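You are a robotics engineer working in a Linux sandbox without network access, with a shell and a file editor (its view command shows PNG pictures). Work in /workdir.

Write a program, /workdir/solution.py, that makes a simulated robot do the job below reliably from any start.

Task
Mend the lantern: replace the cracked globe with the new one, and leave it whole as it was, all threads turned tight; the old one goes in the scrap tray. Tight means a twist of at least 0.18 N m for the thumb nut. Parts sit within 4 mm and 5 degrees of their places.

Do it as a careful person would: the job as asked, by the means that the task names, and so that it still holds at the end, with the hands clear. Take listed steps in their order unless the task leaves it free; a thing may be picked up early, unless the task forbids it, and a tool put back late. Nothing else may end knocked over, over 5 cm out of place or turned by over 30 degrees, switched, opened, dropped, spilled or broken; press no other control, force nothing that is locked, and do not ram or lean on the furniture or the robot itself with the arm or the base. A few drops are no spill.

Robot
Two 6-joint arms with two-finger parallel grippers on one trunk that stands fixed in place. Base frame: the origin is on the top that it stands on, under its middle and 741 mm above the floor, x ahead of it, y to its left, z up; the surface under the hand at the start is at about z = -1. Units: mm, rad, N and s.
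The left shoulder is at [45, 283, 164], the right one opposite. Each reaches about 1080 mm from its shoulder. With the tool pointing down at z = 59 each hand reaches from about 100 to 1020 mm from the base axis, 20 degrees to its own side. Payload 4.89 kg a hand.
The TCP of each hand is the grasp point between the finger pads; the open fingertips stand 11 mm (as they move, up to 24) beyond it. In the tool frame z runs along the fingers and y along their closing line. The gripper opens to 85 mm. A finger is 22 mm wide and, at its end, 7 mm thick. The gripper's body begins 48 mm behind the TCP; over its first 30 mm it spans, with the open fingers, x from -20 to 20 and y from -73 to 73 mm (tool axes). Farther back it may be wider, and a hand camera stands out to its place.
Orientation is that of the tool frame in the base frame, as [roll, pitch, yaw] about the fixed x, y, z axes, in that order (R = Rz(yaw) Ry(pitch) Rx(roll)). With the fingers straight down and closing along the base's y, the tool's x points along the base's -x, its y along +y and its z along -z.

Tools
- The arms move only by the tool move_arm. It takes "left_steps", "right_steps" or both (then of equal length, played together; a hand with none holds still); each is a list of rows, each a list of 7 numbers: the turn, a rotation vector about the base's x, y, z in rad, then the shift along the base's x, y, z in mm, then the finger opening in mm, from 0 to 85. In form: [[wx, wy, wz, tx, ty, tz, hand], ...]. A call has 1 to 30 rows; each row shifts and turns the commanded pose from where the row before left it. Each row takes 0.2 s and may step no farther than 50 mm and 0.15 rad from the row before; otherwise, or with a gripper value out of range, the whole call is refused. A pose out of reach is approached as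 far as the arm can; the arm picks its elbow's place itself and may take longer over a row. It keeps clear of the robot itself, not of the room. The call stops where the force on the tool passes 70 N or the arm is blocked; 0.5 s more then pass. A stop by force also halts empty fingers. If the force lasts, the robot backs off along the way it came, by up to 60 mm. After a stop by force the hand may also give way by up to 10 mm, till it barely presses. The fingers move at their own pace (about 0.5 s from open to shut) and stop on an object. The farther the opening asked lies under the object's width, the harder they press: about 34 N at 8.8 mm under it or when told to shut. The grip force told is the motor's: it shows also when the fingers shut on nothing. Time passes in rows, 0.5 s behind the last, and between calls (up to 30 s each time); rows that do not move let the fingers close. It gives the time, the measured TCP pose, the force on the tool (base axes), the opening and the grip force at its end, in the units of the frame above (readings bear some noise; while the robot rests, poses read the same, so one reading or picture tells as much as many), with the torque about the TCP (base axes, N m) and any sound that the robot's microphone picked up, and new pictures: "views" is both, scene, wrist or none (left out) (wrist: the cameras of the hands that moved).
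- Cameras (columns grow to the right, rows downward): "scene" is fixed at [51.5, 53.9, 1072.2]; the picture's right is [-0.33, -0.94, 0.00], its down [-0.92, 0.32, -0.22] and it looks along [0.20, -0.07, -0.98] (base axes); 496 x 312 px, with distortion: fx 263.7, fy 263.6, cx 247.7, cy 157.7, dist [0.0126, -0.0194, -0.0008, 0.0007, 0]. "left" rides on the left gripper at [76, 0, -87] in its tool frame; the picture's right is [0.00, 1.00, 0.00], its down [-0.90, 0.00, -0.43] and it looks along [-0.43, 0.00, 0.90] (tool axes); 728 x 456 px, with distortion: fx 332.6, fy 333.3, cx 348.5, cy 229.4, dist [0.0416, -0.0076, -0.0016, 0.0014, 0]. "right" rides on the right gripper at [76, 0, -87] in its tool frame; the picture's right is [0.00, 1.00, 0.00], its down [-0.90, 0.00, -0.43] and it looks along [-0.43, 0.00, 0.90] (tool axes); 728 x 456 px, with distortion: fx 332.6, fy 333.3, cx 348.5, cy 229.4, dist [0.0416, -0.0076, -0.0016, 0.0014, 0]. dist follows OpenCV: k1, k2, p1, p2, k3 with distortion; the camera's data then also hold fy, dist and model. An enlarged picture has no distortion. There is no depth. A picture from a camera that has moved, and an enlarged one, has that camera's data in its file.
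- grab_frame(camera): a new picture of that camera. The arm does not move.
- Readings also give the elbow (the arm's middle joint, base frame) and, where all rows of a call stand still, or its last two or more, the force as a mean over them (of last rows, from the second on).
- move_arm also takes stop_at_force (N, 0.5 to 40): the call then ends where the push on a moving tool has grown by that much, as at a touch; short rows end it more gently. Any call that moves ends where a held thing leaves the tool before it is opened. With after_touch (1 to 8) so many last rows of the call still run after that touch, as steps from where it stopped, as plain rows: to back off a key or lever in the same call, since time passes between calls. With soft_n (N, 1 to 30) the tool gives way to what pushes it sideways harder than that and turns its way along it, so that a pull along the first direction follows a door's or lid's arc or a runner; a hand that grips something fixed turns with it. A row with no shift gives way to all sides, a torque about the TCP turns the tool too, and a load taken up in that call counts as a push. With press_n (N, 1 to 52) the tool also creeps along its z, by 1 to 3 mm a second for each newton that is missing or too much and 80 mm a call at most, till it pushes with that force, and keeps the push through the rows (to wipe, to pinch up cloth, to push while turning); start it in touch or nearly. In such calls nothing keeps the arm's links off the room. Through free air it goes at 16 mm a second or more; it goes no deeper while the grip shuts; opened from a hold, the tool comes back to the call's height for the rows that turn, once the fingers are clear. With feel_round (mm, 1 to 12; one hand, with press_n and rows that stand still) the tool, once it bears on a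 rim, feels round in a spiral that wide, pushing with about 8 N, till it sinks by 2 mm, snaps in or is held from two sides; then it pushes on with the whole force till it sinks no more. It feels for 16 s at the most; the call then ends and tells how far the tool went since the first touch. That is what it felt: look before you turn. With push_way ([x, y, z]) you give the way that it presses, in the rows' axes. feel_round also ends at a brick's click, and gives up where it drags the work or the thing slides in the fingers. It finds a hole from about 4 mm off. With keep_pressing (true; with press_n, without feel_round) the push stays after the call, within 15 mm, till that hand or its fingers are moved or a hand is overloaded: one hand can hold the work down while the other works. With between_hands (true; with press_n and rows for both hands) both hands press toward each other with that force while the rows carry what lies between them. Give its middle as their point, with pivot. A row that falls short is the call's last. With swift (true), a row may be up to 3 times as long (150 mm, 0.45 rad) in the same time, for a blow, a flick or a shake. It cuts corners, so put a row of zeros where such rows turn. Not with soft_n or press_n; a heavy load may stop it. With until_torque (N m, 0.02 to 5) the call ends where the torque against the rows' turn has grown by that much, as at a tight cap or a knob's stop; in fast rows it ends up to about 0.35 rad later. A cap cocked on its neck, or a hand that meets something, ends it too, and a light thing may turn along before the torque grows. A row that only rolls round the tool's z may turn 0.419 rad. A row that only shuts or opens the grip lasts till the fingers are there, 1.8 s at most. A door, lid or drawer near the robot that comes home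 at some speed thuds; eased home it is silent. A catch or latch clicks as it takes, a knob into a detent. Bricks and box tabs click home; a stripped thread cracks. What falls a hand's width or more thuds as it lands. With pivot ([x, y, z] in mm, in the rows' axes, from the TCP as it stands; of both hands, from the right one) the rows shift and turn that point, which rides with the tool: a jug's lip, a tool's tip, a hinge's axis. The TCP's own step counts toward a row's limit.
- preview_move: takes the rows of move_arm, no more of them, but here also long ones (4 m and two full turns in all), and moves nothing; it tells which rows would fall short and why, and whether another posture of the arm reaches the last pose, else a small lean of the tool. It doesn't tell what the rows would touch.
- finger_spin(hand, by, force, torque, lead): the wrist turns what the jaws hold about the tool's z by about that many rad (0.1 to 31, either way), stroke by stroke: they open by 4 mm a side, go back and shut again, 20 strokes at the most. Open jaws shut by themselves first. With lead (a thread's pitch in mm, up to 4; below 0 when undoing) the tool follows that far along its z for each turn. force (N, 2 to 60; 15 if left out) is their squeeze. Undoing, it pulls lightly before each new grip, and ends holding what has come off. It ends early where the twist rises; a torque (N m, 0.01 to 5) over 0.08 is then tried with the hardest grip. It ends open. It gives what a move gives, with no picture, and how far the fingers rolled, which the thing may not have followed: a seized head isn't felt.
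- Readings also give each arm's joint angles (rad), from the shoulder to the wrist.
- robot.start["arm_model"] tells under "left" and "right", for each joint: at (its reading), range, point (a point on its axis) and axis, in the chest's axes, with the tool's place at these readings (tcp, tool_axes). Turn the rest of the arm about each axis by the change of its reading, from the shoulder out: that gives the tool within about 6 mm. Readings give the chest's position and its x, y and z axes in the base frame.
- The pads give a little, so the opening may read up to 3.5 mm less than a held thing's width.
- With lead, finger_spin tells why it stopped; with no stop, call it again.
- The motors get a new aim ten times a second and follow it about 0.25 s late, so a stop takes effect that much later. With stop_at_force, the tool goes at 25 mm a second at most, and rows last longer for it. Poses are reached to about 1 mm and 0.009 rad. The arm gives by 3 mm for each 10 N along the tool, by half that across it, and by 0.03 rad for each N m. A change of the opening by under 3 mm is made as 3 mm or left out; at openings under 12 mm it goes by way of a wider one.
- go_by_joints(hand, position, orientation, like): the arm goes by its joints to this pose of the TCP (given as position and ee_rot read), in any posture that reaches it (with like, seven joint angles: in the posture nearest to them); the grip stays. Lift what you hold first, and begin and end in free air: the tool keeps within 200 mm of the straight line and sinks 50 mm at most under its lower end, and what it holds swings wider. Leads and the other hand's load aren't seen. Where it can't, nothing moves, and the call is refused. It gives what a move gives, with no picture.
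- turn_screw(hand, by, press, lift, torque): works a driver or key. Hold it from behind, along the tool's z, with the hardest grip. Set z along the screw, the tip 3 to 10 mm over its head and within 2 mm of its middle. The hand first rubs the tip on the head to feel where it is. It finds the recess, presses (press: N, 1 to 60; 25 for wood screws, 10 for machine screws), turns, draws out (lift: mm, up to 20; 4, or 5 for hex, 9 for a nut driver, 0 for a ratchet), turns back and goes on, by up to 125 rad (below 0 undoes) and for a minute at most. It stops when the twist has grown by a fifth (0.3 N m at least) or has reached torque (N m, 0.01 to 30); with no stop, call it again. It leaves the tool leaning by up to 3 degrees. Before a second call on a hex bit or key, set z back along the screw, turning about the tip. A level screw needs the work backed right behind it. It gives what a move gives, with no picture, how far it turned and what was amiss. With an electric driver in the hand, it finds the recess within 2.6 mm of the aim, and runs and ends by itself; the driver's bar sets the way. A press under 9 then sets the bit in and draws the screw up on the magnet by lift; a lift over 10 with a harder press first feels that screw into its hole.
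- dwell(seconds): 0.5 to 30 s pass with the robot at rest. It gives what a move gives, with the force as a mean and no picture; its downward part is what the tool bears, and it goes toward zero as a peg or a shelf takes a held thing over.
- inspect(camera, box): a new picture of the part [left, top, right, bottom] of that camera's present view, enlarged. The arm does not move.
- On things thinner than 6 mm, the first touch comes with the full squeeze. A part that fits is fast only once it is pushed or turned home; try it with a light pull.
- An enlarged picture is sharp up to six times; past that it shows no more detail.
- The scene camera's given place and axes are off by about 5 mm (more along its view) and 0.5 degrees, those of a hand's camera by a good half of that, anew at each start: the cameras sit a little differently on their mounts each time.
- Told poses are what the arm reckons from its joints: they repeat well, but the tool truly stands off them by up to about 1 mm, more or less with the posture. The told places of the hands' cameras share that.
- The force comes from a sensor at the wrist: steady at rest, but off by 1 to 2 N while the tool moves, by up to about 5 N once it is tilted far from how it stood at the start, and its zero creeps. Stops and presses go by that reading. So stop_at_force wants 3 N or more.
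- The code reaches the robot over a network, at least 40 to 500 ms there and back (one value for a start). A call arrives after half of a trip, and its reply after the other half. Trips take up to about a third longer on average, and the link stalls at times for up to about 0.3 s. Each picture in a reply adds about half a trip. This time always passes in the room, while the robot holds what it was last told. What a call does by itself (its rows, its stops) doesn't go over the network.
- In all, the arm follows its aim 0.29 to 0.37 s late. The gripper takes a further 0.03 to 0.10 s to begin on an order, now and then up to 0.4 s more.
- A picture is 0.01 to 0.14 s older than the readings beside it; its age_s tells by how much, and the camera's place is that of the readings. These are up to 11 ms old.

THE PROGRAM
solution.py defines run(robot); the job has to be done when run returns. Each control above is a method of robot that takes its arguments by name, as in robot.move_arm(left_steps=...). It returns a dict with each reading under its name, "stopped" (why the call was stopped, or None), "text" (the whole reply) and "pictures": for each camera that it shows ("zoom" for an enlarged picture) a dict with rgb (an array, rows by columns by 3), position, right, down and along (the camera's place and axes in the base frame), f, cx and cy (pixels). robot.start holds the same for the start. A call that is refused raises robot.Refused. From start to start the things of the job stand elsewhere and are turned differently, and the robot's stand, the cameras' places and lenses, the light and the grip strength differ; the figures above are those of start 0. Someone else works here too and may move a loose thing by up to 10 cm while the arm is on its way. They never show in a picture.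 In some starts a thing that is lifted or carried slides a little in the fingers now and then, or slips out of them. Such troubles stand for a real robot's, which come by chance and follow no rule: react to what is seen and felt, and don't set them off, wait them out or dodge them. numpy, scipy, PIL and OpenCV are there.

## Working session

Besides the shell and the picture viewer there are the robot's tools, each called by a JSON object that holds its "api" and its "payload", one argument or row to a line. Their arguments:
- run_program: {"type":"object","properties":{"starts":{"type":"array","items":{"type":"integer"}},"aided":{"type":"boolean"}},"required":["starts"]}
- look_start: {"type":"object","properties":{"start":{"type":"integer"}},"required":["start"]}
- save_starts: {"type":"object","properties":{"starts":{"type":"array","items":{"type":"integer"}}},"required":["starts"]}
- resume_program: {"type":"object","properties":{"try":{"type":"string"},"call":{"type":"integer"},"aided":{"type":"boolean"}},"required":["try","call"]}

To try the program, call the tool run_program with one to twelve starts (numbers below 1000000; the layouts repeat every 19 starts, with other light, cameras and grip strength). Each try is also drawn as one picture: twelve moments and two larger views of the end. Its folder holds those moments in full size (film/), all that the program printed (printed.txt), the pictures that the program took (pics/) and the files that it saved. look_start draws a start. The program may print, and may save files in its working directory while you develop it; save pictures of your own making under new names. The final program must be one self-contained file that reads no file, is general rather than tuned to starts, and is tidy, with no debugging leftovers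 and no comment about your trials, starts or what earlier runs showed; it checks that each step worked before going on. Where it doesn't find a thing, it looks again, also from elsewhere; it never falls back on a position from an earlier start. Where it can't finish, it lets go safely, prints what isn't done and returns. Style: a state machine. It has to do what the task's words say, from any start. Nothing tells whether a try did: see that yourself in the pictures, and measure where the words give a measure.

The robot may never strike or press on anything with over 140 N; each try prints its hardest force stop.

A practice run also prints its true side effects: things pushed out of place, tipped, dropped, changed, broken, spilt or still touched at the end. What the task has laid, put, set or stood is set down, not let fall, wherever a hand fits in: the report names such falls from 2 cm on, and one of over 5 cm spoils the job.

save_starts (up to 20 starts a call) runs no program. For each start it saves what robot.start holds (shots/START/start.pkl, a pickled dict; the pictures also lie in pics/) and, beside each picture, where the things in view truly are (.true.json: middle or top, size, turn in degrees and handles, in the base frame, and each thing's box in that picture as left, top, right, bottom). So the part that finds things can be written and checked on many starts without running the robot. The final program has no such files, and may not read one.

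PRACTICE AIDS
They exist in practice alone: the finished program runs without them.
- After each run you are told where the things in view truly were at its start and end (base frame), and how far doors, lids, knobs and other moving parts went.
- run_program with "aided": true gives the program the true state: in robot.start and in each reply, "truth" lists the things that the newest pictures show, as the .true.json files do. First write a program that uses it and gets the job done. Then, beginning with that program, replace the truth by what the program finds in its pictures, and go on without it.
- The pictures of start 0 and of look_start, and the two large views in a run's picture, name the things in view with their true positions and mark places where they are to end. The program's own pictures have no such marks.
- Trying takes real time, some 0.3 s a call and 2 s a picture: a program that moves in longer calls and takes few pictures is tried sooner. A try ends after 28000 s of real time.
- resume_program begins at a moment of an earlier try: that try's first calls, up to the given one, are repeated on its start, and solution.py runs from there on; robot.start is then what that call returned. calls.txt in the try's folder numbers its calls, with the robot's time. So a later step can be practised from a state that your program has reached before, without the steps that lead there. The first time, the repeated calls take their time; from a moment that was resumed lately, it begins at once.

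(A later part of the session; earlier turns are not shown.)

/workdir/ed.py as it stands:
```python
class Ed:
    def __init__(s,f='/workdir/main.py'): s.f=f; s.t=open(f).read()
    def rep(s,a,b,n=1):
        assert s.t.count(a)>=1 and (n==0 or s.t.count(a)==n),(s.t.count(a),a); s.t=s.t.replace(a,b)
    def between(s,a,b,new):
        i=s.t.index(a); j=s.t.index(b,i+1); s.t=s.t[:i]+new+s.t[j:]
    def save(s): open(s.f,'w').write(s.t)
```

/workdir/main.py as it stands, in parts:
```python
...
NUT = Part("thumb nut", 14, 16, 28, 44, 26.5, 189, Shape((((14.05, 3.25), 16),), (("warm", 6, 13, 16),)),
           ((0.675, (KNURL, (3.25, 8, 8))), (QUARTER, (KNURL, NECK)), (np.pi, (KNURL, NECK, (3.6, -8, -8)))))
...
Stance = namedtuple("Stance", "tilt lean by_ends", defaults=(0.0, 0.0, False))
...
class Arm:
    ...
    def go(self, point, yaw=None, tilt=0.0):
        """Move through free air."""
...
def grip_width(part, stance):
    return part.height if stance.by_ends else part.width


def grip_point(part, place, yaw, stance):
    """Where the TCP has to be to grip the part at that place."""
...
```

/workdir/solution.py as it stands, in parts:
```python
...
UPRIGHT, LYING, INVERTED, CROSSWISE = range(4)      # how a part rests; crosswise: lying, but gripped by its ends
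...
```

```bash
cd /workdir && sed -n 930,1400p main.py
```

```text
                arm.roll(stroke, rise=PITCH * stroke / (2 * np.pi))
            bench.nut_rise = min(bench.nut_rise + PITCH * stroke / (2 * np.pi), THREAD)
            if bench.nut_rise == THREAD and not arm.shift(4, count=8, stop_at_force=3):
                self.nut_threaded = False
                return State.LIFT
            self.regrip_nut(-ROLL)
        raise Failure("the thumb nut does not come off")

    def lift(self):
        """Draw the part straight up, clear of everything."""
        arm, bench, part = self.arm, self.bench, self.part
        bench.take_off_lantern(part, arm.load_place)
        # Slowly and by feel while the fingers are beside the rod, which they would seize if the part slipped.
        beside_rod = bench.level + LANTERN_TOP + tip_reach(0) - arm.point[2]
        rise = max(beside_rod if apart(arm.point, bench.lantern) < 25 else 0, 16)
        if arm.shift(rise, count=int(rise / 5), stop_at_force=7):
            raise Setback(f"the {part.name} is caught")
        arm.rise_to(self.carrying_height())
        return State.TURN_UP if self.stance.lean and self.stance == righting(self.stance.lean) else State.CARRY

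    def turn_up(self):
        """Turn a toppled part toward the upright; the hand tilts as it carries it."""
        arm, part, (tilt, lean, _) = self.arm, self.part, self.stance
        turn = min(lean, QUARTER)
        arm.hold = arm.hold + (to_middle(part, lean) - to_middle(part, lean - turn)[2] * leaning(self.yaw, turn)) @ arm.axes
        self.stance = Stance(tilt + turn, lean - turn)
        return State.CARRY

    def carry(self):
        """Take the part to its goal; look past it at the lantern or the tray, in case they have moved."""
        arm, bench, part = self.arm, self.bench, self.part
        self.plan_delivery()
        expected = self.target
        if self.goal is not Goal.TABLE:
            lookout = (expected if self.goal is Goal.LANTERN else bench.tray[0]) + STAND_OFF * ahead(self.yaw)
            within_reach = arm.reaches((bench.over(lookout, TRAVEL + 30), self.yaw, self.stance.tilt))
            self.carry_to(lookout if within_reach else expected, 50 if part is HOOD else 0)
        if self.goal is Goal.LANTERN:
            if not self.sight_lantern():
                self.find_lantern()
            self.target = bench.seat(part)
        elif self.goal is Goal.TRAY:
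            middle = bench.tray[0]
            bench.tray = find_panel([arm.look_past_load(expected, 240)], TRAY, middle, 130) or bench.tray
            self.target = expected + bench.tray[0] - middle
        if apart(self.target, expected) > 15:
            return State.CARRY
        self.carry_to(self.tcp_for(self.target))
        return State.FIT if self.goal is Goal.LANTERN else State.SET_DOWN

    def set_down(self):
        """Lower the part until the table or the tray bears it."""
        arm = self.arm
        point = self.tcp_for(self.target)
        arm.go(point + 90 * UP, self.yaw, self.stance.tilt)
        if not arm.feel_down(point[2] - 8):
            raise Setback(f"nothing bears the {self.part.name}")
        if arm.point[2] > point[2] + 10:
            arm.check_hold()
            if arm.load_place[2] > self.target[2] + 10:
                raise Setback(f"something is in the way under the {self.part.name}")
        return State.LET_GO

    def fit(self):
        """Lower the part over the rod onto its seat, giving way sideways where it catches."""
        arm, part = self.arm, self.part
        arm.check_hold()
        arm.go(self.tcp_for(self.bench.over(self.target, LANTERN_TOP + 14)), self.yaw)
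        for attempt in range(4):
            touched = arm.feel_down(self.tcp_for(self.target)[2] - 5)
            if arm.load_place[2] > self.target[2] + 2:
                arm.check_hold()
            if touched and abs(arm.load_place[2] - self.target[2]) < 2.5:
                self.bench.put_on_lantern(part)
                return State.SCREW if part is NUT else State.LET_GO
            if not touched:
                break
            if part is NUT and attempt:
                arm.shift(0, count=5, press_n=8, feel_round=4)
            else:
                arm.shift(0, count=10, press_n=7, soft_n=1)
            arm.shift(3)
        self.goal = Goal.TABLE
        raise Setback(f"the {part.name} does not go onto its seat")

    def let_go(self):
        """Open the fingers, draw back and see that the part stands where it was put."""
        arm, bench, part = self.arm, self.bench, self.part
        arm.open(part.opening)
        arm.rise_to(bench.level + TRAVEL)
        if part in bench.stack:
            view = arm.look(self.target + part.height / 2 * UP, part.radius + 40)
            return State.SEARCH if locate(view, part.shape, self.target, 6) is None else State.DECIDE
        bench.loose[part] = self.target
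        if part is OLD_GLOBE:
            self.set_in_tray = self.goal is Goal.TRAY
        if self.stance.tilt:
            self.hover(self.target)
        return State.DECIDE if self.sight_part(part, self.target, 20) else State.SEARCH

    def screw(self):
        """Run the nut down, stroke by stroke, until it meets the hood."""
        arm, bench = self.arm, self.bench
        self.nut_threaded = True
        for _ in range(12):
            first = arm.yaw
            stroke = arm.heading(arm.point) - ROLL - first
            arm.shift(-2)
            met = arm.roll(stroke, sweep=0.2, rise=PITCH * stroke / (2 * np.pi), until_torque=0.12)
            bench.nut_rise = max(bench.nut_rise + PITCH * (arm.yaw - first) / (2 * np.pi), 0)
            self.regrip_nut(ROLL)
            if met and arm.load_place[2] < bench.level + NUT.seat + 1.5:
                return State.TIGHTEN
        raise Failure("the thumb nut does not run down its thread")

    def tighten(self):
        """Turn the nut on in small steps until it withstands well over the twist asked for."""
        arm = self.arm
        zero, twists = arm.read("torque")[2], [0.0, 0.0]
        arm.shift(-2)
        zero = (zero + arm.read("torque")[2]) / 2
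        while len(twists) < 30 and np.mean(twists[-3:]) < 1.6 * TIGHT:
            arm.roll(-0.04)
            twists.append(arm.read("torque")[2] - zero)
        held = np.median(twists[-3:])
        if held < 1.1 * TIGHT:
            self.regrip_nut(ROLL)
            return State.SCREW
        print(f"The thumb nut withstands {held:.2f} N m.")
        arm.open(NUT.opening)
        self.nut_tight, self.bench.nut_rise = True, 0.0
        arm.rise_to(self.bench.level + TRAVEL)
        return State.DECIDE

    def search(self):
        """Take stock anew: the lantern, the tray, the part in question and the other loose parts."""
        bench, part = self.bench, self.part
        if not (part is NUT and self.nut_threaded):
            bench.take_off_lantern(part, bench.over(bench.place(part)))
        over_lantern = part in bench.loose and apart(bench.loose[part], bench.lantern) < 70
        self.find_lantern()
        if over_lantern:
            self.look_on_lantern(part)
        self.find_tray()
        for loose in sorted(bench.loose, key=lambda other: other is part):
            self.find_part(loose)
        return State.DECIDE

    def recover(self):
        """Draw back from a setback. A part that is still held is set aside, unless its goal has just moved."""
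        arm, bench = self.arm, self.bench
        if arm and arm.load and arm.load not in bench.stack:
            arm.rise_to(self.carrying_height())
            lantern = bench.lantern
            if not self.stance.tilt:
                self.find_lantern()
            if self.goal is Goal.TABLE and self.target is not None:
                bench.note_blocked(self.target)
            if apart(lantern, bench.lantern) < 3:
                self.goal = Goal.TABLE
            return State.CARRY
        if arm:
            arm.open(arm.load.opening if arm.load else arm.opening)
            arm.rise_to(bench.level + TRAVEL)
            arm.open(85)
        return State.SEARCH if self.part else State.SURVEY

    def inspect(self):
        """See that the lantern is whole and the old globe in the tray, and take the hands away."""
        bench = self.bench
        self.find_lantern()
        view = self.arm.look(bench.seat(HOOD), 70)
        if locate(view, lantern_shape(bench.stack), bench.over(bench.lantern), 4) is None:
            raise Failure("the lantern does not look whole")
        self.find_tray()
        self.find_part(OLD_GLOBE)
        if not self.scrapped():
            return State.DECIDE
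        self.rest()
        print("Done: the lantern has its new globe and the cracked one is in the scrap tray.")
        return State.DONE

    # ---- finding

    def lookouts(self, near):
        """Put a camera over that place, turned this way and that, then all over the table; yields what it faces."""
        bench = self.bench
        afar = sorted(((x, y) for x in (110, 330, 550) for y in range(-520, 521, 260)), key=lambda xy: apart(xy, near))
        for centre, roll in [(near, 0), (near, -2.1), (near, 2.1)] + [(xy, None) for xy in afar]:
            centre = bench.over(centre)
            if not self.arm or not self.arm.load and centre[1] * np.sign(self.arm.base[1]) < -300:
                self.engage(min(self.arms, key=lambda arm: apart(arm.base, centre)))
            arm = self.arm
            for share in (0, 0.25, 0.5, 0.75, 1):
                point = bench.over(centre + share * (WORK_MIDDLE - centre), LOOKOUT)
                heading = arm.heading(point)
                toward = np.arctan2(*(centre - WORK_MIDDLE)[1::-1])
                yaw = heading + (np.clip(wrap(toward - heading), -2.4, 2.4) if roll is None else roll)
                pose = point + (STAND_OFF if arm.load else 0) * ahead(yaw), yaw, 0
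                if apart(point, WORK_MIDDLE) < 320 and point[0] < 480 and arm.reaches(pose):
                    arm.go(*pose)
                    yield centre
                    break

    def sight_lantern(self, guess=None):
        """Take the lantern's exact place from where the hand is, by the rod's tip if that shows."""
        bench = self.bench
        guess = bench.over(bench.lantern if guess is None else guess)
        view = self.arm.look_past_load(guess + (170 if HOOD in bench.stack else 110) * UP, 75)
        place = locate(view, lantern_shape(bench.stack[:2]), guess, 25)
        if place is None:
            return False
        tip = None if NUT in bench.stack else locate(view, ROD_TIP, bench.over(place), 3.5, step=0.3)
        bench.lantern = place if tip is None else tip
        return True

    def find_lantern(self):
        bench = self.bench
        for centre in self.lookouts(bench.lantern):
            view = self.arm.look_past_load(centre + 100 * UP, 200)
            guess, score = best_match([view], lantern_shape(bench.stack[:2]), centre, 240, 2.0)
            if score > 0.2 and self.sight_lantern(guess):
                return
        raise Failure("the lantern was not found")

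    def find_tray(self):
        for centre in self.lookouts(self.bench.tray[0]):
            tray = find_panel([self.arm.look(centre, 240)], TRAY, centre, 160)
            if tray:
                self.bench.tray = tray
                return
        raise Failure("the scrap tray was not found")

    def sight_part(self, part, guess, reach):
        """Take, from where the hand is, the exact place of a loose part near the guess and how it lies."""
        bench = self.bench
        guess = bench.over(guess, TRAY_FLOOR * bench.in_tray(guess, 0))
        view = self.arm.look(guess + part.height / 2 * UP, part.radius + reach + 20)
        found = find_loose(view, part, guess, reach)
        if found:
            bench.loose[part], *bench.leans[part] = found
        return bool(found)

    def find_part(self, part):
        """Find a loose part on the table or in the tray."""
        bench = self.bench
        for number, centre in enumerate(self.lookouts(bench.loose[part])):
            if number == 0 and self.sight_part(part, centre, 25):
                return
            view = self.arm.look(centre, 190)
            bench.hide_known(view, part)
            guess, score = best_match([view], part.shape, centre, 260, 1.3)
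            if score > 0.15 and self.sight_part(part, guess, 10):
                return
            score, guess, *_ = find_toppled(view, part, centre, 260)
            if score > 0.4 and self.sight_part(part, guess, 10):
                return
        raise Failure(f"the {part.name} was not found")

    def look_on_lantern(self, part):
        """See whether the part has dropped onto the lantern; from aslant, so that no ring below is taken for it."""
        arm, bench = self.arm, self.bench
        seat = bench.seat(part)
        for roll in (0, -1.2, 1.2, -2.4, 2.4):
            yaw = arm.heading(seat) + roll
            pose = bench.over(seat, TRAVEL) - STAND_OFF * ahead(yaw), yaw, 0
            if arm.reaches(pose):
                arm.go(*pose)
                place = locate(arm.look(seat + part.height / 2 * UP, part.radius + 35), part.shape, seat, 14, (0, 4, 8))
                if place is not None:
                    bench.put_on_lantern(part)
                    bench.fallen[part] = place - seat
                return

    # ---- planning

    def plan_grasp(self):
        """Choose hand, yaw and tilt. A part that no hand takes straight to its goal goes by way of the table."""
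        bench, part = self.bench, self.part
        place, (lean, toward) = bench.place(part), bench.lean(part)
        tilts = (0,) if part in bench.stack else (0, -0.3, 0.3, -0.6, 0.6)
        stances = [righting(lean)] if lean else []
        stances += [Stance(tilt, lean, by_ends) for tilt in tilts for by_ends in sorted({False, lean == QUARTER})]
        roll = (ROLL if self.goal is Goal.LANTERN else -ROLL) if part is NUT and part in bench.stack else None
        arms = sorted(self.arms, key=lambda arm: (arm is not self.arm, apart(arm.base, place)))
        choice = None
        for stance, arm in product(stances, arms):
            self.engage(arm)
            turns = (-QUARTER, QUARTER) if stance.by_ends else (0, np.pi) if part in GLOBES else (0,)
            yaw = self.choose_yaw(place, [stance], roll, np.add(toward, turns) if 0 < lean < np.pi else None)
            if yaw is None:
                continue
            by_table = self.goal is Goal.TABLE or lean or (stance.tilt and self.goal is Goal.LANTERN)
            if not by_table and self.way_to_goal(stance):
                self.yaw, self.stance = yaw, stance
                return True
            choice = choice or (arm, yaw, stance)
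            if by_table:
                break
        if choice:
            arm, self.yaw, self.stance = choice
            self.engage(arm)
            self.goal = Goal.TABLE
        return bool(choice)

    def way_to_goal(self, stance, roll=None):
        """A place and a yaw at which this hand can put the part on the lantern or in the tray, or None."""
        for place in [self.bench.seat(self.part)] if self.goal is Goal.LANTERN else self.bench.tray_spots():
            yaw = self.choose_yaw(place, [stance], roll)
            if yaw is not None:
                return place, yaw
        return None

    def plan_delivery(self):
        """Choose the place and the yaw at which the held part is put down."""
        arm, part, stance = self.arm, self.part, self.stance
        if self.goal is not Goal.TABLE:
            as_it_was = arm.yaw - sum(each.turned[part] for each in self.arms)
            rolls = {NUT: ROLL, HOOD: wrap(as_it_was - arm.heading(self.bench.lantern))}
            way = self.way_to_goal(stance, rolls.get(part))
            if way:
                self.target, self.yaw = way
                return
            self.goal = Goal.TABLE
        stances = [stance, righting(stance.lean)] if stance.lean and not stance.by_ends else [stance]
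        for self.target in self.bench.free_spots(part, [arm] if OLD_GLOBE in self.bench.stack else self.arms):
            self.yaw = self.choose_yaw(self.target, stances)
            if self.yaw is not None:
                return
        raise Failure(f"there is no room to set the {part.name} down")

    def choose_yaw(self, place, stances, roll=None, among=None):
        """A yaw, near that roll, at which the hand gets at the part in that place in all these stances, or None."""
        arm, bench, part = self.arm, self.bench, self.part
        heading = arm.heading(place)
        wish = np.clip(arm.yaw - heading, -2.4, 2.4) if roll is None else np.clip(roll, -ROLL, ROLL)
        options = []
        for yaw in heading + (np.r_[wish, np.linspace(-2.6, 2.6, 21)] if among is None else wrap(among - heading)):
            poses = [(grip_point(part, place, yaw, stance), yaw, stance.tilt) for stance in stances]
            balls = np.vstack([arm.balls(*pose, part.opening) for pose in poses])
            if apart(place, bench.lantern) < 20:
                balls = balls[apart(balls, place) > 60]
            room = bench.clearance(balls, part)
            if room > 2:
                options.append((3 * abs(yaw - heading - wish) - min(room, 25), yaw, poses))
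        for _, yaw, poses in sorted(options, key=lambda option: option[0]):
            if arm.reaches(*((end, yaw, tilt) for point, _, tilt in poses
                             for end in (bench.over(point, TRAVEL), point - 8 * UP))):
                return yaw
        return None

    def tcp_for(self, place):
        """Where the TCP has to be for the held part to stand at that place."""
        return place - pointing(self.yaw, self.stance.tilt).apply(self.arm.hold)

    def carrying_height(self, over=LANTERN_TOP):
        """The TCP's height at which the held part passes over things of that height."""
        return self.bench.level + over + 28 + self.part.grip

    def scrapped(self):
        return self.set_in_tray and self.bench.in_tray(self.bench.loose[OLD_GLOBE], 20)

    # ---- shared steps

    def rest(self):
        """Send the working arm to its place aloft."""
        if self.arm and np.linalg.norm(self.arm.point - self.arm.rest_point) > 10:
            self.arm.rise_to(self.bench.level + TRAVEL)
            self.arm.opening = 85
            self.arm.go(self.arm.rest_point, 0, -0.1)
        self.arm = None

    def engage(self, arm):
        if arm is not self.arm:
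            self.rest()
            self.arm = arm

    def hover(self, place):
        """Hold the hand over the place, pointing straight down if it can."""
        level = self.bench.over(place, TRAVEL), self.yaw, 0
        tilted = self.bench.over(grip_point(self.part, place, self.yaw, self.stance), TRAVEL), self.yaw, self.stance.tilt
        self.arm.go(*(level if self.stance.tilt and self.arm.reaches(level) else tilted))

    def carry_to(self, point, higher=0):
        """Bring the loaded hand over that point, clear of all that stands on the way."""
        arm = self.arm
        z = self.carrying_height(max(self.bench.highest_between(arm.point, point, self.part), LANTERN_TOP + higher))
        arm.rise_to(z)
        arm.go(np.r_[point[:2], z], self.yaw, self.stance.tilt)

    def feel_level(self):
        """Touch the top of the nut with shut fingers to learn the table's height."""
        arm, bench = self.arm, self.bench
        arm.opening = 0
        arm.go(bench.over(bench.lantern, LANTERN_TOP + 55))
        if not arm.feel_down(bench.level + LANTERN_TOP + tip_reach(0) - 15):
            raise Setback("the fingers did not meet the top of the lantern")
        level = arm.point[2] - tip_reach(0) - LANTERN_TOP + 0.3
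        if abs(level - bench.level) > 14:
            raise Setback("the fingers met something over the lantern")
        bench.level = level
        bench.loose[NEW_GLOBE] = bench.over(bench.loose[NEW_GLOBE])
        arm.shift(16)
        arm.open(85)

    def grip(self, guess):
        """Centre the lowered fingers on the part as the camera sees it, and shut them."""
        arm, part, loose = self.arm, self.part, self.bench.loose
        on_thread = part is NUT and part in self.bench.stack
        place = guess
        if self.lie == UPRIGHT:
            view = arm.look_between_fingers(part, guess)
            place = locate(view, part.shape, guess, 7, *((range(-6, 7, 2), 5) if on_thread else ()))
            if place is None:
                raise Setback(f"the {part.name} is not between the fingers")
            if part in GLOBES and loose.keys() >= GLOBES and is_sooty(view, place) != (part is OLD_GLOBE):
                loose[OLD_GLOBE], loose[NEW_GLOBE] = loose[NEW_GLOBE], loose[OLD_GLOBE]
                raise Setback(f"the globe between the fingers is not the {part.name}")
        point = grip_point(part, place, arm.yaw, self.tilt, self.lie) + on_thread * UP
        if np.linalg.norm(point - arm.point) > 0.5:
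            arm.go(point, arm.yaw, self.tilt)
        if not arm.take(part, place, grip_width(part, self.lie)):
            raise Setback(f"the fingers did not get hold of the {part.name}")

    def regrip_nut(self, roll):
        """Let go of the nut, roll the wrist back and grip it anew."""
        arm = self.arm
        place = arm.load_place
        arm.open(NUT.opening)
        yaw = arm.heading(place) + roll
        arm.roll(yaw - arm.yaw)
        arm.go(grip_point(NUT, place, yaw, 0) + UP, yaw)
        self.grip(place)

    def give_up(self, failure):
        """Set down what is held, take the hands away and tell what is left to do."""
        arm, stack = self.arm, self.bench.stack
        try:
            if arm and arm.load:
                if arm.load not in stack:
                    arm.feel_down(arm.point[2] - arm.load_place[2] + self.bench.level - 5)
                arm.open(arm.load.opening)
            self.rest()
        except (Setback, self.robot.Refused) as setback:
            print(f"The hand could not be taken away: {setback}.")
        left = [f"the {part.name} is not on the lantern" for part in (NEW_GLOBE, HOOD, NUT) if part not in stack]
        left += [] if self.scrapped() else ["the cracked globe is not in the scrap tray"]
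        left += [] if self.nut_tight else ["the thumb nut has not been tightened"]
        print(f"Not finished, as {failure}: {'; '.join(left) or 'the result is unchecked'}.")


def run(robot):
    Job(robot).run()
```

```bash
cd /workdir && cat > e7.py <<'EOF'
from ed import Ed
e=Ed()
e.rep("        if self.lie == UPRIGHT:\n", "        if not self.stance.lean:\n")
e.rep("grip_point(part, place, arm.yaw, self.tilt, self.lie)", "grip_point(part, place, arm.yaw, self.stance)")
e.rep("arm.go(point, arm.yaw, self.tilt)", "arm.go(point, arm.yaw, self.stance.tilt)")
e.rep("grip_width(part, self.lie)", "grip_width(part, self.stance)")
e.rep("grip_point(NUT, place, yaw, 0)", "grip_point(NUT, place, yaw, Stance())")
e.save()
EOF
python3 e7.py; grep -n "self.tilt\|self.lie\|UPRIGHT" main.py; cat t5.py; cat dv.py; cat dev/harness.py; cat dev/topple.py; cat build.sh; ls runs | tail -20
```

```text
474:        rows, last, facing = [], np.r_[self.aim[0], self.yaw, self.tilt], self.aim[1]
import sys,time,re,numpy as np
from ovl import *
np.set_printoptions(precision=1,suppress=True)
up=[];n=0
for d in sorted(glob.glob('runs/%s*'%sys.argv[1])):
  L=open(d+'/log.txt').read(); seen=set()
  for m in re.finditer(r'LOC v(\d+) (approach|let_go|search) thumb nut score ([\d.]+)',L):
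    v=getv(d+'/v%s.pkl'%m.group(1)); x=v.rec['truth']['thumb nut']; t=np.array(x['centre']); c=v.rec['calls'][0]
    if c[1][2]>50: continue
    inv=M.apart(t,c[1])<c[2]+2; tilt=x['tilt'] if inv else -1
    p=M.locate(v,M.NUT.shape,c[1],c[2]); nk=M.best_match([v],M.NECK_ON_TOP,p,1.5,0.5)[1] if p is not None else -1
    if tilt==0: up.append(nk); continue
    k=(tilt,*np.round(v.origin/40))
    if k in seen: continue
    seen.add(k)
    r=[M.find_toppled(v,M.NUT._replace(topples=(tp,)),c[1],c[2]) for tp in M.NUT.topples]; b=max(r,key=lambda o:o[0])
    print(d[5:],m.group(1),'tilt',tilt,'up',m.group(3),'neck %.2f'%nk,*['%.2f'%o[0] for o in r],(b[1]-t)[:2] if inv else '','%.0f'%((np.degrees(b[3])-x['yaw'])%360))
print('upright neck',len(up),np.sort(up)[-5:].round(2).tolist())
import pickle,cv2,numpy as np,glob,os
from tile import tile
def load(f):
    p=pickle.load(open(f if f.endswith('.pkl') else f+'.pkl','rb'))
    if p['rgb'].ndim<3: p['rgb']=cv2.imdecode(p['rgb'],1)
    return p
def show(ims,cols=4,w=480,labels=None,flip=True):
    o=[]
    for i,im in enumerate(ims):
        im=np.clip(im,0,255).astype(np.uint8)
        im=cv2.cvtColor(im,cv2.COLOR_GRAY2BGR) if im.ndim==2 else im[:,:,::-1]
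        im=(im[::-1,::-1] if flip else im).copy()
        if labels: cv2.putText(im,str(labels[i]),(5,int(28*im.shape[1]/728)),0,0.9*im.shape[1]/728,(0,255,255),2)
        o.append(im)
    tile(o,'/workdir/view/a.png',cols,(w,int(w*456/728)))
CAL=sorted(glob.glob('/workdir/runs/01[45]_start*'))
from lib0 import pose
def view(f,V,mount=np.zeros(6),h=None):
    p=load(f)
    if h is None:
        h=min(('left','right'),key=lambda h:np.linalg.norm(p['position']-p['read'][h+'_position']))
    v=V(p,*pose(p['read'],h),p['read'][h+'_finger_gap'],mount); v.truth=p['truth']; v.hand=h
    return v
def xy(v,n):
    t=v.truth[n]; return np.array(t.get('centre',t.get('top'))[:2])
LT=pickle.load(open('/workdir/dev/layouts.pkl','rb'))


# ======================= DEV HARNESS (not part of the final program)
import pickle as _pk, sys as _sys, time as _time
_T = {}; _Y0 = {}; _LOG = []; _N = [0]; _JOB = [None]; _LAST = {}
_NAME = {"thumb nut": "thumb nut", "hood": "lantern hood", "cracked globe": "cracked globe", "new globe": "new globe"}
def _log(*a):
    with open("log.txt", "a") as f: print(*a, file=f)
np.set_printoptions(precision=1, suppress=True, linewidth=200)
class _Spy:
    def __init__(s, robot):
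        s._r = robot; s.start = robot.start; s.Refused = robot.Refused; s.n = 0; s.clock = 0; s._note(robot.start)
    def _note(s, r):
        t = r.get("truth")
        if t:
            if isinstance(t, dict): t = t.get("things", t)
            for x in t: _T[x["name"]] = x; _Y0.setdefault(x["name"], x["yaw"])
            j = _JOB[0]; held = j and j.arm and j.arm.load and _NAME[j.arm.load.name]
            for n, x in _T.items():
                c = np.array(x.get("centre", x.get("top")))
                if n != held and n in _LAST and np.abs(c - _LAST[n]).max() > 2.5: _log("   MOVED", n, _LAST[n], c, x.get("tilt"))
                _LAST[n] = c
    def __getattr__(s, name):
        def call(**k):
            _hook(s, name, k)
            r = getattr(s._r, name)(**k); s.n += 1; s._note(r); s.clock = r.get("clock", s.clock)
            if name == "move_arm":
                h = "left" if "left_steps" in k else "right"
                _log("    #%d %.0fs" % (s.n, s.clock), h[0], len(k[h + "_steps"]), {a: b for a, b in k.items() if "steps" not in a} or "", r[h + "_position"], "j%.2f" % r[h + "_joint angles"][-1],
                     "F", r[h + "_ft_force"], "T", r[h + "_torque"][2], "g", r[h + "_finger_gap"], r[h + "_grip_force"], (r["stopped"] or "")[28:70], r.get("heard", ""))
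            elif name == "preview_move" and "short" in r["text"]: _log("    preview:", r["text"][:130])
            return r
        return call
def _hook(spy, name, k): pass
_vinit = View.__init__
def _vi(self, picture, tcp, tool, gap, mount):
    _vinit(self, picture, tcp, tool, gap, mount); _N[0] += 1; self.id = _N[0]
    p = dict(picture); p["rgb"] = cv2.imencode(".jpg", p["rgb"], [cv2.IMWRITE_JPEG_QUALITY, 98, cv2.IMWRITE_JPEG_SAMPLING_FACTOR, cv2.IMWRITE_JPEG_SAMPLING_FACTOR_444])[1]
    j = _JOB[0]
    self.rec = dict(args=(p, tcp, tool, gap, mount), truth=dict(_T), state=j.now, part=j.part and j.part.name, level=j.bench.level, stack=[q.name for q in j.bench.stack], calls=[],
                    load=j.arm and j.arm.load and (j.arm.load.name, j.arm.load_place))
    _pk.dump(self.rec, open("v%03d.pkl" % self.id, "wb"))
View.__init__ = _vi
def _true(shape, guess):
    j = _JOB[0]
    ps = [q for q in (NUT, HOOD, OLD_GLOBE, NEW_GLOBE) if q.shape == shape and _NAME[q.name] in _T]
    p = min(ps, key=lambda q: apart(_T[_NAME[q.name]]["centre"], guess)) if ps else None
    x = _T.get(_NAME[p.name] if p else "hire lantern")
    if not x: return None, "?"
    return np.array(x["centre"]) - (p.height if p else 203) / 2 * UP, (p.name if p else "rod" if shape == ROD_TIP else "lantern")
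_locate, _bm, _fit = locate, best_match, fit
_S = {}
def best_match(*a, **k):
    r = _bm(*a, **k); _S["score"] = max(_S.get("score", 0), r[1]); return r
def fit(*a, **k):
    r = _fit(*a, **k); _S["fit"] = r; return r
def locate(view, shape, guess, reach, *a, **k):
    _S.clear(); r = _locate(view, shape, guess, reach, *a, **k); t, name = _true(shape, guess)
    view.rec["calls"].append((name, guess, reach, a, k, t)); _pk.dump(view.rec, open("v%03d.pkl" % view.id, "wb"))
    _log("  LOC v%03d %s %s score %.2f support %.2f" % (view.id, _JOB[0].now, name, _S["score"], _S["fit"][1]), "NONE" if r is None else "", _S["fit"][0], "err", None if t is None else _S["fit"][0] - t)
    if CHEAT and t is not None and apart(t, guess) < reach and abs(t[2] - guess[2]) < 15 and (r is None or np.abs(r - t).max() > 2.5):
        print("CHEAT v%03d" % view.id, _JOB[0].now, name, "none" if r is None else r - t); return t
    return r
_fl, _fy = find_loose, find_toppled
def find_toppled(view, part, centre, reach):
    r = _fy(view, part, centre, reach); x = _T.get(_NAME[part.name])
    _log("  TOPPLED v%03d %s reach %d score %.2f lean %.1f yaw %.0f" % (view.id, part.name, reach, r[0], r[2], np.degrees(r[3])), "err", x and (r[1] - x["centre"])[:2], "tilt", x and (x.get("tilt"), x["yaw"]))
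    return r
def find_loose(view, part, *a):
    r = _fl(view, part, *a); x = _T.get(_NAME[part.name])
    if r and x and (abs(np.degrees(r[1]) - x.get("tilt", 0)) > 15 or apart(r[0], x["centre"]) > 6): _log("  WRONG v%03d" % view.id, part.name, r, (x["centre"], x.get("tilt"), x["yaw"]))
    return r
_sm = solve_mount
def solve_mount(*a):
    r = _sm(*a); _log("  MOUNT", r[0] * [1, 1, 1, 1e3, 1e3, 1e3], r[1], "misfit %.2f" % r[2]); return r
def _wrap_state(name):
    f = getattr(Job, name)
    def g(self):
        self.now = name; _log("STATE", name, self.part and self.part.name, self.goal and self.goal.name, self.arm and self.arm.side, "#%d %.0fs" % (self.robot.n, self.robot.clock))
        if name == "search" and _T: x = _T.get(_NAME[self.part.name]); _log("  LOST", x and (x["name"], x["centre"], x.get("tilt")))
        try: return f(self)
        except Exception as e: _log("  EXC", repr(e)); raise
    setattr(Job, name, g)
for _s in State:
    if hasattr(Job, _s.name.lower()): _wrap_state(_s.name.lower())
def _after(job): pass
_fa = Arm.follow_aim
def _fa2(self, rows, reset):
    p = self.aim[0] + sum(r[3:] for r in rows)
    if not reset: open("aim.txt", "a").write("%d %.2f %.2f %.2f\n" % (bool(self.load), *(self.point - p)))
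    _fa(self, rows, reset)
Arm.follow_aim = _fa2
def run(robot):
    spy = _Spy(robot); job = _JOB[0] = Job(spy); job.now = "init"; job.run(); _after(job)
    if _T: _log("YAW0", _Y0)
    if _T: _log("END", [(n, x.get("centre"), x.get("tilt"), x["yaw"]) for n, x in _T.items()])
# topple parts on purpose: nut twice (ends inverted), old globe once
_dec = Job.decide; _fl2 = find_loose; _F = {"thumb nut": 0, "cracked globe": 0, "on": None}
def find_loose(view, part, *a):
    p, lie, tops = _fl2(view, part, *a)
    if _F["on"] is part and p is not None:
        if _F[part.name] == 0: return p, INVERTED, None
        if _F[part.name] == 1 and part is NUT and lie == LYING: return p, lie, tops + np.pi
    return p, lie, tops
_tu = Job.turn_up
def _tu2(self): _F[self.part.name] = _F.get(self.part.name, 0) + 1; return _tu(self)
Job.turn_up = _tu2
def _dec2(self):
    b = self.bench
    if NUT in b.loose and _F["thumb nut"] < 2:
        _F["on"] = NUT; self.part, self.goal = NUT, Goal.TABLE; return State.APPROACH
    if OLD_GLOBE in b.loose and _F["cracked globe"] < 1:
        _F["on"] = OLD_GLOBE; self.part, self.goal = OLD_GLOBE, Goal.TABLE; return State.APPROACH
    return _dec(self)
Job.decide = _dec2; Job.PATIENCE = 16
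#!/bin/bash
# build.sh [cheat 0/1] [extra file]
cd /workdir; { cat main.py; echo "CHEAT = ${1:-0}"; cat dev/harness.py; [ -n "$2" ] && cat "$2"; } > solution.py; python3 -c "import solution"
017_start7
017_start9
018_start15
018_start18
018_start38
018_start39
018_start40
018_start41
018_start42
018_start43
018_start44
018_start47
018_start7
018_start9
019_start39
019_start41
019_start7
020_start39
020_start41
020_start7
```

```bash
cd /workdir && cat ovl.py; time python3 t5.py "018"; time python3 t5.py "020"
```

```text
import sys,pickle,cv2,numpy as np,glob
import main as M
from dv import show
PARTS={p.name:p for p in(M.NUT,M.HOOD,M.OLD_GLOBE,M.NEW_GLOBE)}
def getv(f):
    r=pickle.load(open(f,'rb')); p=dict(r['args'][0]); p['rgb']=cv2.imdecode(p['rgb'],1)
    v=M.View(p,*r['args'][1:]); v.rec=r; v.tcp=r['args'][1]; return v
def path(a):
    run,n=a.split(':'); return glob.glob('/workdir/runs/*%s'%run)[-1]+'/v%03d.pkl'%int(n)
def draw(v,rings,place,col=(255,0,255),im=None):
    im=v.rgb.copy() if im is None else im
    for radii,h in rings:
        for r in radii:
            for a in np.arange(0,6.28,0.13 if r>5 else 0.5):
                u=v.project(place+r*M.ahead(a)+h*M.UP); cv2.circle(im,tuple(np.round(u).astype(int)),1,col,-1)
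    return im
def shape_of(v,name):
    return PARTS[name].shape if name in PARTS else M.ROD_TIP if name=='rod' else M.lantern_shape([PARTS[n] for n in v.rec['stack'] if n!='thumb nut'])
if __name__=='__main__':
    ims=[]
    for a in sys.argv[3:]:
        v=getv(path(a)); im=v.rgb.copy()
        for name,guess,reach,ar,k,t in v.rec['calls']:
            sh=shape_of(v,name); p=M.locate(v,sh,guess,reach,*ar,**k); print(a,name,p,t)
            if p is not None: draw(v,sh.rings,p,im=im)
        ims.append(im)
    show(ims,int(sys.argv[1]),int(sys.argv[2]),sys.argv[3:])
upright neck 44 [0.07, 0.07, 0.07, 0.07, 0.09]
020_start39 031 tilt 90 up 0.37 neck 0.19 0.55 0.47 0.29 [ 3.9 -0.6] 88
020_start39 032 tilt 90 up 0.35 neck 0.40 0.51 0.62 0.40 [0.8 1.3] 90
020_start39 037 tilt 90 up 0.35 neck 0.22 0.48 0.56 0.34 [1.  1.5] 90
020_start39 038 tilt 90 up 0.37 neck 0.17 0.51 0.45 0.34 [1.  0.9] 90
020_start39 057 tilt 90 up 0.33 neck 0.22 0.45 0.36 0.32 [2.2 1.8] 101
020_start39 060 tilt 90 up 0.34 neck 0.22 0.47 0.48 0.33 [ 5.9 -1.7] 268
020_start39 072 tilt -1 up 0.19 neck -1.00 0.28 0.32 0.08  325
020_start39 160 tilt 90 up 0.42 neck 0.26 0.51 0.56 0.35 [0.5 1.1] 89
020_start39 169 tilt 90 up 0.35 neck 0.39 0.52 0.52 0.38 [ 3.1 -0.7] 97
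020_start41 031 tilt 90 up 0.36 neck 0.12 0.41 0.39 0.28 [-1.8  4. ] 351
020_start41 032 tilt 90 up 0.38 neck 0.24 0.54 0.44 0.34 [-0.4  0.6] 269
020_start41 033 tilt 180 up 0.84 neck 0.45 0.66 0.38 0.65 [-0.4  0.4] 275
020_start41 060 tilt 180 up 0.93 neck 0.53 0.71 0.38 0.77 [-0.4  0.7] 161
020_start41 068 tilt -1 up 0.05 neck -1.00 0.26 0.19 0.15  138
020_start41 070 tilt 180 up 0.78 neck 0.43 0.62 0.42 0.69 [-1.7  0.8] 141
020_start41 071 tilt 180 up 0.94 neck 0.42 0.60 0.33 0.69 [-0.6  1. ] 141
020_start41 088 tilt 180 up 0.95 neck 0.44 0.74 0.33 0.68 [-1.3  1.3] 274
020_start41 089 tilt 180 up 0.92 neck 0.48 0.73 0.36 0.71 [-1.2  0.8] 280
020_start41 096 tilt 180 up 0.96 neck 0.47 0.68 0.36 0.73 [-1.2  0.7] 145
020_start7 037 tilt 90 up 0.38 neck 0.24 0.43 0.39 0.29 [ 3.3 -0.6] 267
020_start7 038 tilt 90 up 0.34 neck 0.18 0.41 0.58 0.32 [0.7 1.7] 270
020_start7 043 tilt 90 up 0.39 neck 0.25 0.48 0.37 0.33 [0.9 1. ] 258
020_start7 045 tilt -1 up 0.24 neck -1.00 0.36 0.23 0.26  203
020_start7 048 tilt 90 up 0.39 neck -0.01 0.51 0.64 0.32 [0.7 2.3] 270
020_start7 051 tilt 90 up 0.34 neck 0.23 0.46 0.48 0.33 [ 5.6 -2.4] 91
020_start7 119 tilt -1 up 0.16 neck -1.00 0.35 0.34 0.11  327
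020_start7 123 tilt 90 up 0.41 neck 0.21 0.42 0.60 0.30 [0.  1.4] 269
020_start7 125 tilt 90 up 0.39 neck 0.18 0.55 0.39 0.31 [4.  0.6] 266
020_start7 126 tilt 90 up 0.35 neck 0.33 0.46 0.33 0.38 [1.6 1.2] 266
020_start7 131 tilt 90 up 0.36 neck 0.40 0.46 0.47 0.34 [ 2.  -2.7] 359
020_start7 134 tilt 90 up 0.44 neck 0.18 0.43 0.39 0.34 [0.2 1. ] 268
020_start7 139 tilt 90 up 0.43 neck 0.41 0.50 0.68 0.38 [-0.4  1. ] 268
020_start7 142 tilt 90 up 0.42 neck 0.18 0.44 0.34 0.31 [4.1 0.5] 266
020_start7 149 tilt 178 up 0.94 neck 0.49 0.71 0.35 0.69 [ 0.6 -0.4] 348
020_start7 192 tilt 178 up 0.94 neck 0.51 0.71 0.33 0.72 [0.1 0.3] 194
upright neck 13 [0.06, 0.07, 0.07, 0.07, 0.08]
real	0m1.503s
user	0m1.519s
sys	0m0.089s

real	0m15.288s
user	0m15.438s
sys	0m0.502s
```

```bash
cd /workdir && cat crop.py && python3 crop.py "thumb nut" 24 6 020_start39:31 020_start39:32 020_start39:37 020_start39:38 020_start39:57 020_start39:60 020_start39:169 020_start41:31 020_start41:32 020_start41:33 020_start41:60 020_start41:88 020_start7:37 020_start7:43 020_start7:51 020_start7:125 020_start7:126 020_start7:131
```

```text
import sys,numpy as np,cv2
from ovl import *
NAME={"thumb nut": "thumb nut", "hood": "lantern hood", "cracked globe": "cracked globe", "new globe": "new globe"}
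def crop(v,c3,r,n=260):
    c=v.project(c3); s=v.lens[0,0]*r/((c3-v.origin)@v.told_axes[2]); h=int(n*456/728)
    k=2*s/h; A=np.array([[k,0,c[0]-k*n/2],[0,k,c[1]-s]])
    return cv2.warpAffine(v.rgb,A,(n,h),flags=cv2.INTER_CUBIC|cv2.WARP_INVERSE_MAP).clip(0,255)
if __name__=='__main__':
    ims=[]
    for a in sys.argv[4:]:
        v=getv(path(a)); ims.append(crop(v,np.array(v.rec['truth'][NAME[sys.argv[1]]]['centre']),float(sys.argv[2]),400))
    show(ims,int(sys.argv[3]),400,sys.argv[4:])
```

View /workdir/view/a.png

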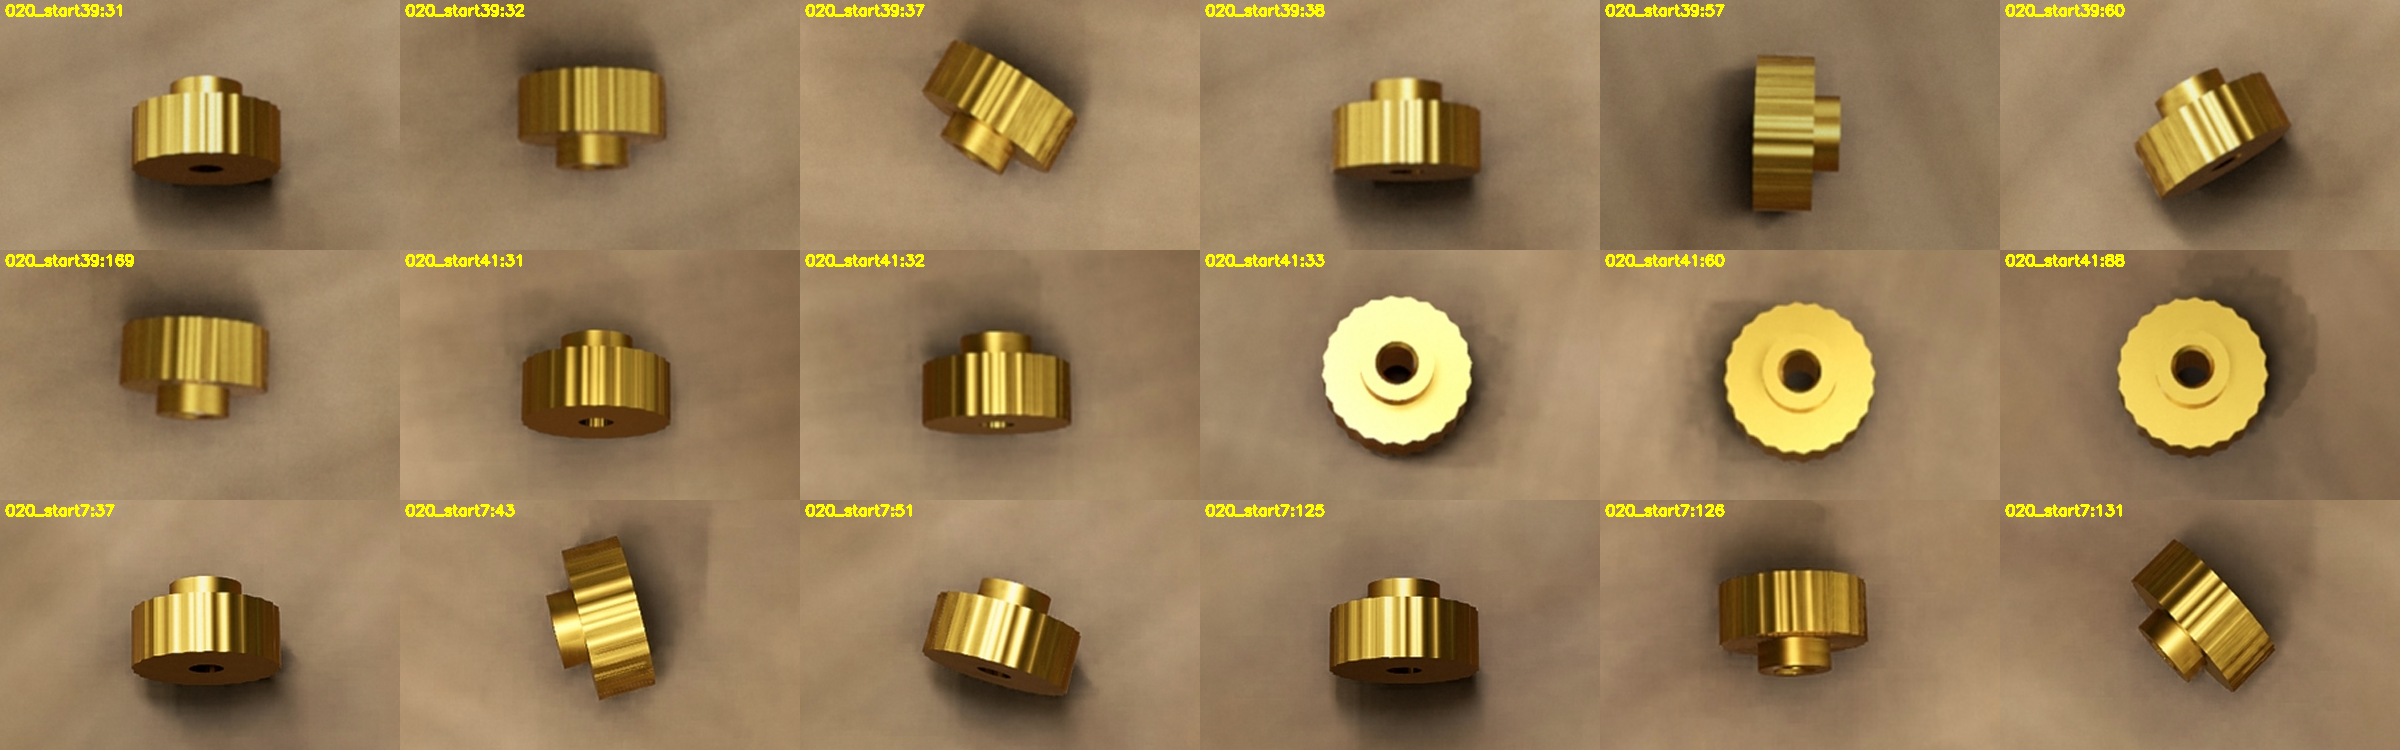

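```bash
cd /workdir && for d in runs/01[5-8]_*; do [ -f $d/log.txt ] && { a=$(grep -c "Slipped" $d/log.txt); if [ $a -gt 0 ]; then echo "== $d"; grep -A25 "EXC Slipped" $d/log.txt | grep "EXC Slipped\|MOVED\|LOST" | head -4 | cut -c1-170; fi; }; done
```

```text
== runs/017_start14
  EXC Slipped('the part slipped out of the fingers')
== runs/017_start15
  EXC Slipped('the part slipped out of the fingers')
== runs/017_start18
  EXC Slipped('the part slipped out of the fingers')
   MOVED thumb nut [ 286. -301.    3.] [ 283. -299.    1.] 0
  EXC Slipped('the part slipped out of the fingers')
== runs/017_start2
  EXC Slipped('the part slipped out of the fingers')
== runs/017_start5
  EXC Slipped('the part slipped out of the fingers')
== runs/017_start9
  EXC Slipped('the part slipped out of the fingers')
   MOVED new globe [393.  67.  29.] [403.  78.  28.] 1
   MOVED new globe [403.  78.  28.] [409.  85.  28.] 0
== runs/018_start18
  EXC Slipped('the new globe slipped out of the fingers')
  LOST ('new globe', [208.0, -431.0, 22.0], 90)
== runs/018_start41
  EXC Slipped('the cracked globe slipped out of the fingers')
  LOST ('cracked globe', [165.0, -56.0, 112.0], 0)
== runs/018_start42
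  EXC Slipped('the cracked globe slipped out of the fingers')
   MOVED hire lantern [272. -42. 214.] [273. -42.  95.] 0
   MOVED cracked globe [277. -32. 237.] [273. -43. 111.] 0
  LOST ('cracked globe', [273.0, -43.0, 111.0], 0)
== runs/018_start44
  EXC Slipped('the new globe slipped out of the fingers')
   MOVED new globe [ 348. -152.   31.] [ 348. -152.   28.] 90
  LOST ('new globe', [348.0, -152.0, 28.0], 90)
== runs/018_start7
  EXC Slipped('the cracked globe slipped out of the fingers')
  LOST ('cracked globe', [187.0, -39.0, 29.0], 0)
```

```bash
cd /workdir && grep -n "self.stance" main.py | wc -l && python3 -c "import main" && for d in runs/017_start{14,15,18,2,5}; do echo "== $d"; grep -B6 -A8 "EXC Slipped" $d/log.txt | grep "STATE\|EXC\|LOC" | cut -c1-150 | head -12; grep END $d/log.txt | cut -c1-600; done
```

```text
21
== runs/017_start14
STATE carry hood TABLE right #134 255s
STATE set_down hood TABLE right #138 262s
  EXC Slipped('the part slipped out of the fingers')
STATE recover hood TABLE right #139 264s
STATE search hood TABLE right #141 268s
  LOC v032 search lantern score 0.61 support 0.78  [244.3 -17.1  -4.7] err [ 0.3 -0.1 -0.2]
  LOC v032 search rod score 0.75 support 0.93  [244.  -17.   -4.7] err [ 0.   0.  -0.2]
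  LOC v033 search hood score 0.13 support 0.54 NONE [245.1 -18.8 150.3] err [-255.9 -277.8  155.3]
END [('hire lantern', [245.0, -17.0, 97.0], 0, -134.0), ('new globe', [245.0, -17.0, 113.0], 0, -94.0), ('lantern hood', [245.0, -16.0, 167.0], 0, -132.0), ('thumb nut', [245.0, -17.0, 192.0], 0, 8.0), ('cracked globe', [311.0, 156.0, 37.0], 0, -134.0), ('scrap tray inside', None, None, -104.0), ('lantern leaflet', [475.0, -192.0, 128.0], 0, -97.0), ('scrap tray', [310.0, 155.0, 10.0], 0, -104.0)]
== runs/017_start15
STATE carry thumb nut TABLE right #117 209s
STATE set_down thumb nut TABLE right #121 213s
  EXC Slipped('the part slipped out of the fingers')
STATE recover thumb nut TABLE right #123 218s
STATE search thumb nut TABLE right #125 222s
  LOC v029 search lantern score 0.73 support 1.00  [332.8 146.3  -7.1] err [ 0.8 -0.7 -0.6]
  LOC v029 search rod score 0.56 support 0.89  [332.6 146.6  -7. ] err [ 0.6 -0.4 -0.5]
  LOC v030 search thumb nut score 0.29 support 0.75  [329.8 143.4 188. ] err [  25.8 -177.6  195. ]
END [('hire lantern', [332.0, 147.0, 95.0], 0, -71.0), ('new globe', [109.0, -118.0, 31.0], 0, 43.0), ('lantern hood', [332.0, 147.0, 165.0], 0, -70.0), ('thumb nut', [304.0, 321.0, 1.0], 0, -13.0), ('cracked globe', [332.0, 147.0, 111.0], 0, -70.0), ('scrap tray inside', None, None, 103.0), ('lantern leaflet', [574.0, 135.0, 126.0], 0, -66.0), ('scrap tray', [154.0, 96.0, 8.0], 0, 103.0)]
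== runs/017_start18
STATE lift thumb nut TABLE right #114 205s
STATE carry thumb nut TABLE right #116 208s
  EXC Slipped('the part slipped out of the fingers')
STATE recover thumb nut TABLE right #119 211s
STATE search thumb nut TABLE right #121 214s
  LOC v029 search lantern score 0.74 support 1.00  [248.  -96.8  -7.1] err [-0.   0.2 -0.6]
  LOC v029 search rod score 0.57 support 0.82  [248.3 -97.7  -7. ] err [ 0.3 -0.7 -0.5]
  LOC v096 grasp cracked globe score 0.50 support 0.95  [249.  -96.6  73. ] err [-0.   0.4 -0.5]
STATE lift cracked globe TRAY right #326 526s
  EXC Slipped('the part slipped out of the fingers')
STATE recover cracked globe TRAY right #328 529s
STATE search cracked globe TRAY right #330 532s
END [('hire lantern', [248.0, -99.0, 95.0], 0, -161.0), ('lantern hood', [248.0, -98.0, 165.0], 0, -160.0), ('thumb nut', [248.0, -99.0, 190.0], 0, -60.0), ('cracked globe', [225.0, 120.0, 35.0], 0, -163.0), ('scrap tray inside', None, None, -91.0), ('lantern leaflet', [464.0, 10.0, 126.0], 0, -83.0), ('enamel mug', [634.0, -608.0, 33.0], 0, -85.0), ('new globe', [247.0, -98.0, 111.0], 0, 34.0), ('scrap tray', [227.0, 119.0, 8.0], 0, -91.0)]
== runs/017_start2
STATE lift thumb nut TABLE right #115 184s
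  EXC Slipped('the part slipped out of the fingers')
STATE recover thumb nut TABLE right #117 186s
STATE search thumb nut TABLE right #119 189s
  LOC v029 search lantern score 0.64 support 0.97  [195.2  63.5   0.2] err [ 0.2 -0.5  0.7]
  LOC v029 search rod score 0.27 support 0.62  [195.9  65.4   0.3] err [0.9 1.4 0.8]
  LOC v030 search thumb nut score 0.77 support 0.94  [195.   63.7 195.3] err [ 0.  -0.3  0.3]
END [('hire lantern', [195.0, 63.0, 101.0], 0, -128.0), ('new globe', [195.0, 64.0, 117.0], 0, -146.0), ('lantern hood', [195.0, 63.0, 172.0], 0, -129.0), ('thumb nut', [195.0, 63.0, 197.0], 0, -145.0), ('cracked globe', [277.0, 267.0, 41.0], 0, -126.0), ('scrap tray inside', None, None, -98.0), ('lantern leaflet', [482.0, 62.0, 132.0], 0, -115.0), ('scrap tray', [274.0, 269.0, 15.0], 0, -98.0), ('enamel mug', [595.0, -500.0, 40.0], 0, -92.0)]
== runs/017_start5
  LOC v042 grasp hood score 0.60 support 0.93  [395.7 215.6  -6.4] err [-0.3  0.6  0.6]
STATE lift hood LANTERN right #196 354s
  EXC Slipped('the part slipped out of the fingers')
STATE recover hood LANTERN right #198 357s
STATE search hood LANTERN right #200 361s
  LOC v044 search lantern score 0.68 support 0.88  [202.2 -74.3  -6.6] err [-0.8  1.7 -0.1]
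  LOC v044 search rod score 0.78 support 0.97  [202.2 -74.9  -6.6] err [-0.8  1.1 -0.1]
  LOC v045 search hood score 0.12 support 0.58 NONE [200.4 -74.7 148.4] err [-195.6 -288.7  155.4]
END [('hire lantern', [203.0, -76.0, 95.0], 0, -84.0), ('new globe', [204.0, -77.0, 111.0], 0, 156.0), ('lantern hood', [204.0, -76.0, 165.0], 0, -67.0), ('thumb nut', [203.0, -76.0, 190.0], 0, 84.0), ('scrap tray inside', None, None, -86.0), ('enamel mug', [677.0, -486.0, 33.0], 0, -80.0), ('lantern leaflet', [490.0, -136.0, 126.0], 0, -95.0), ('cracked globe', [212.0, 207.0, 35.0], 0, -83.0), ('scrap tray', [213.0, 207.0, 8.0], 0, -86.0)]
```

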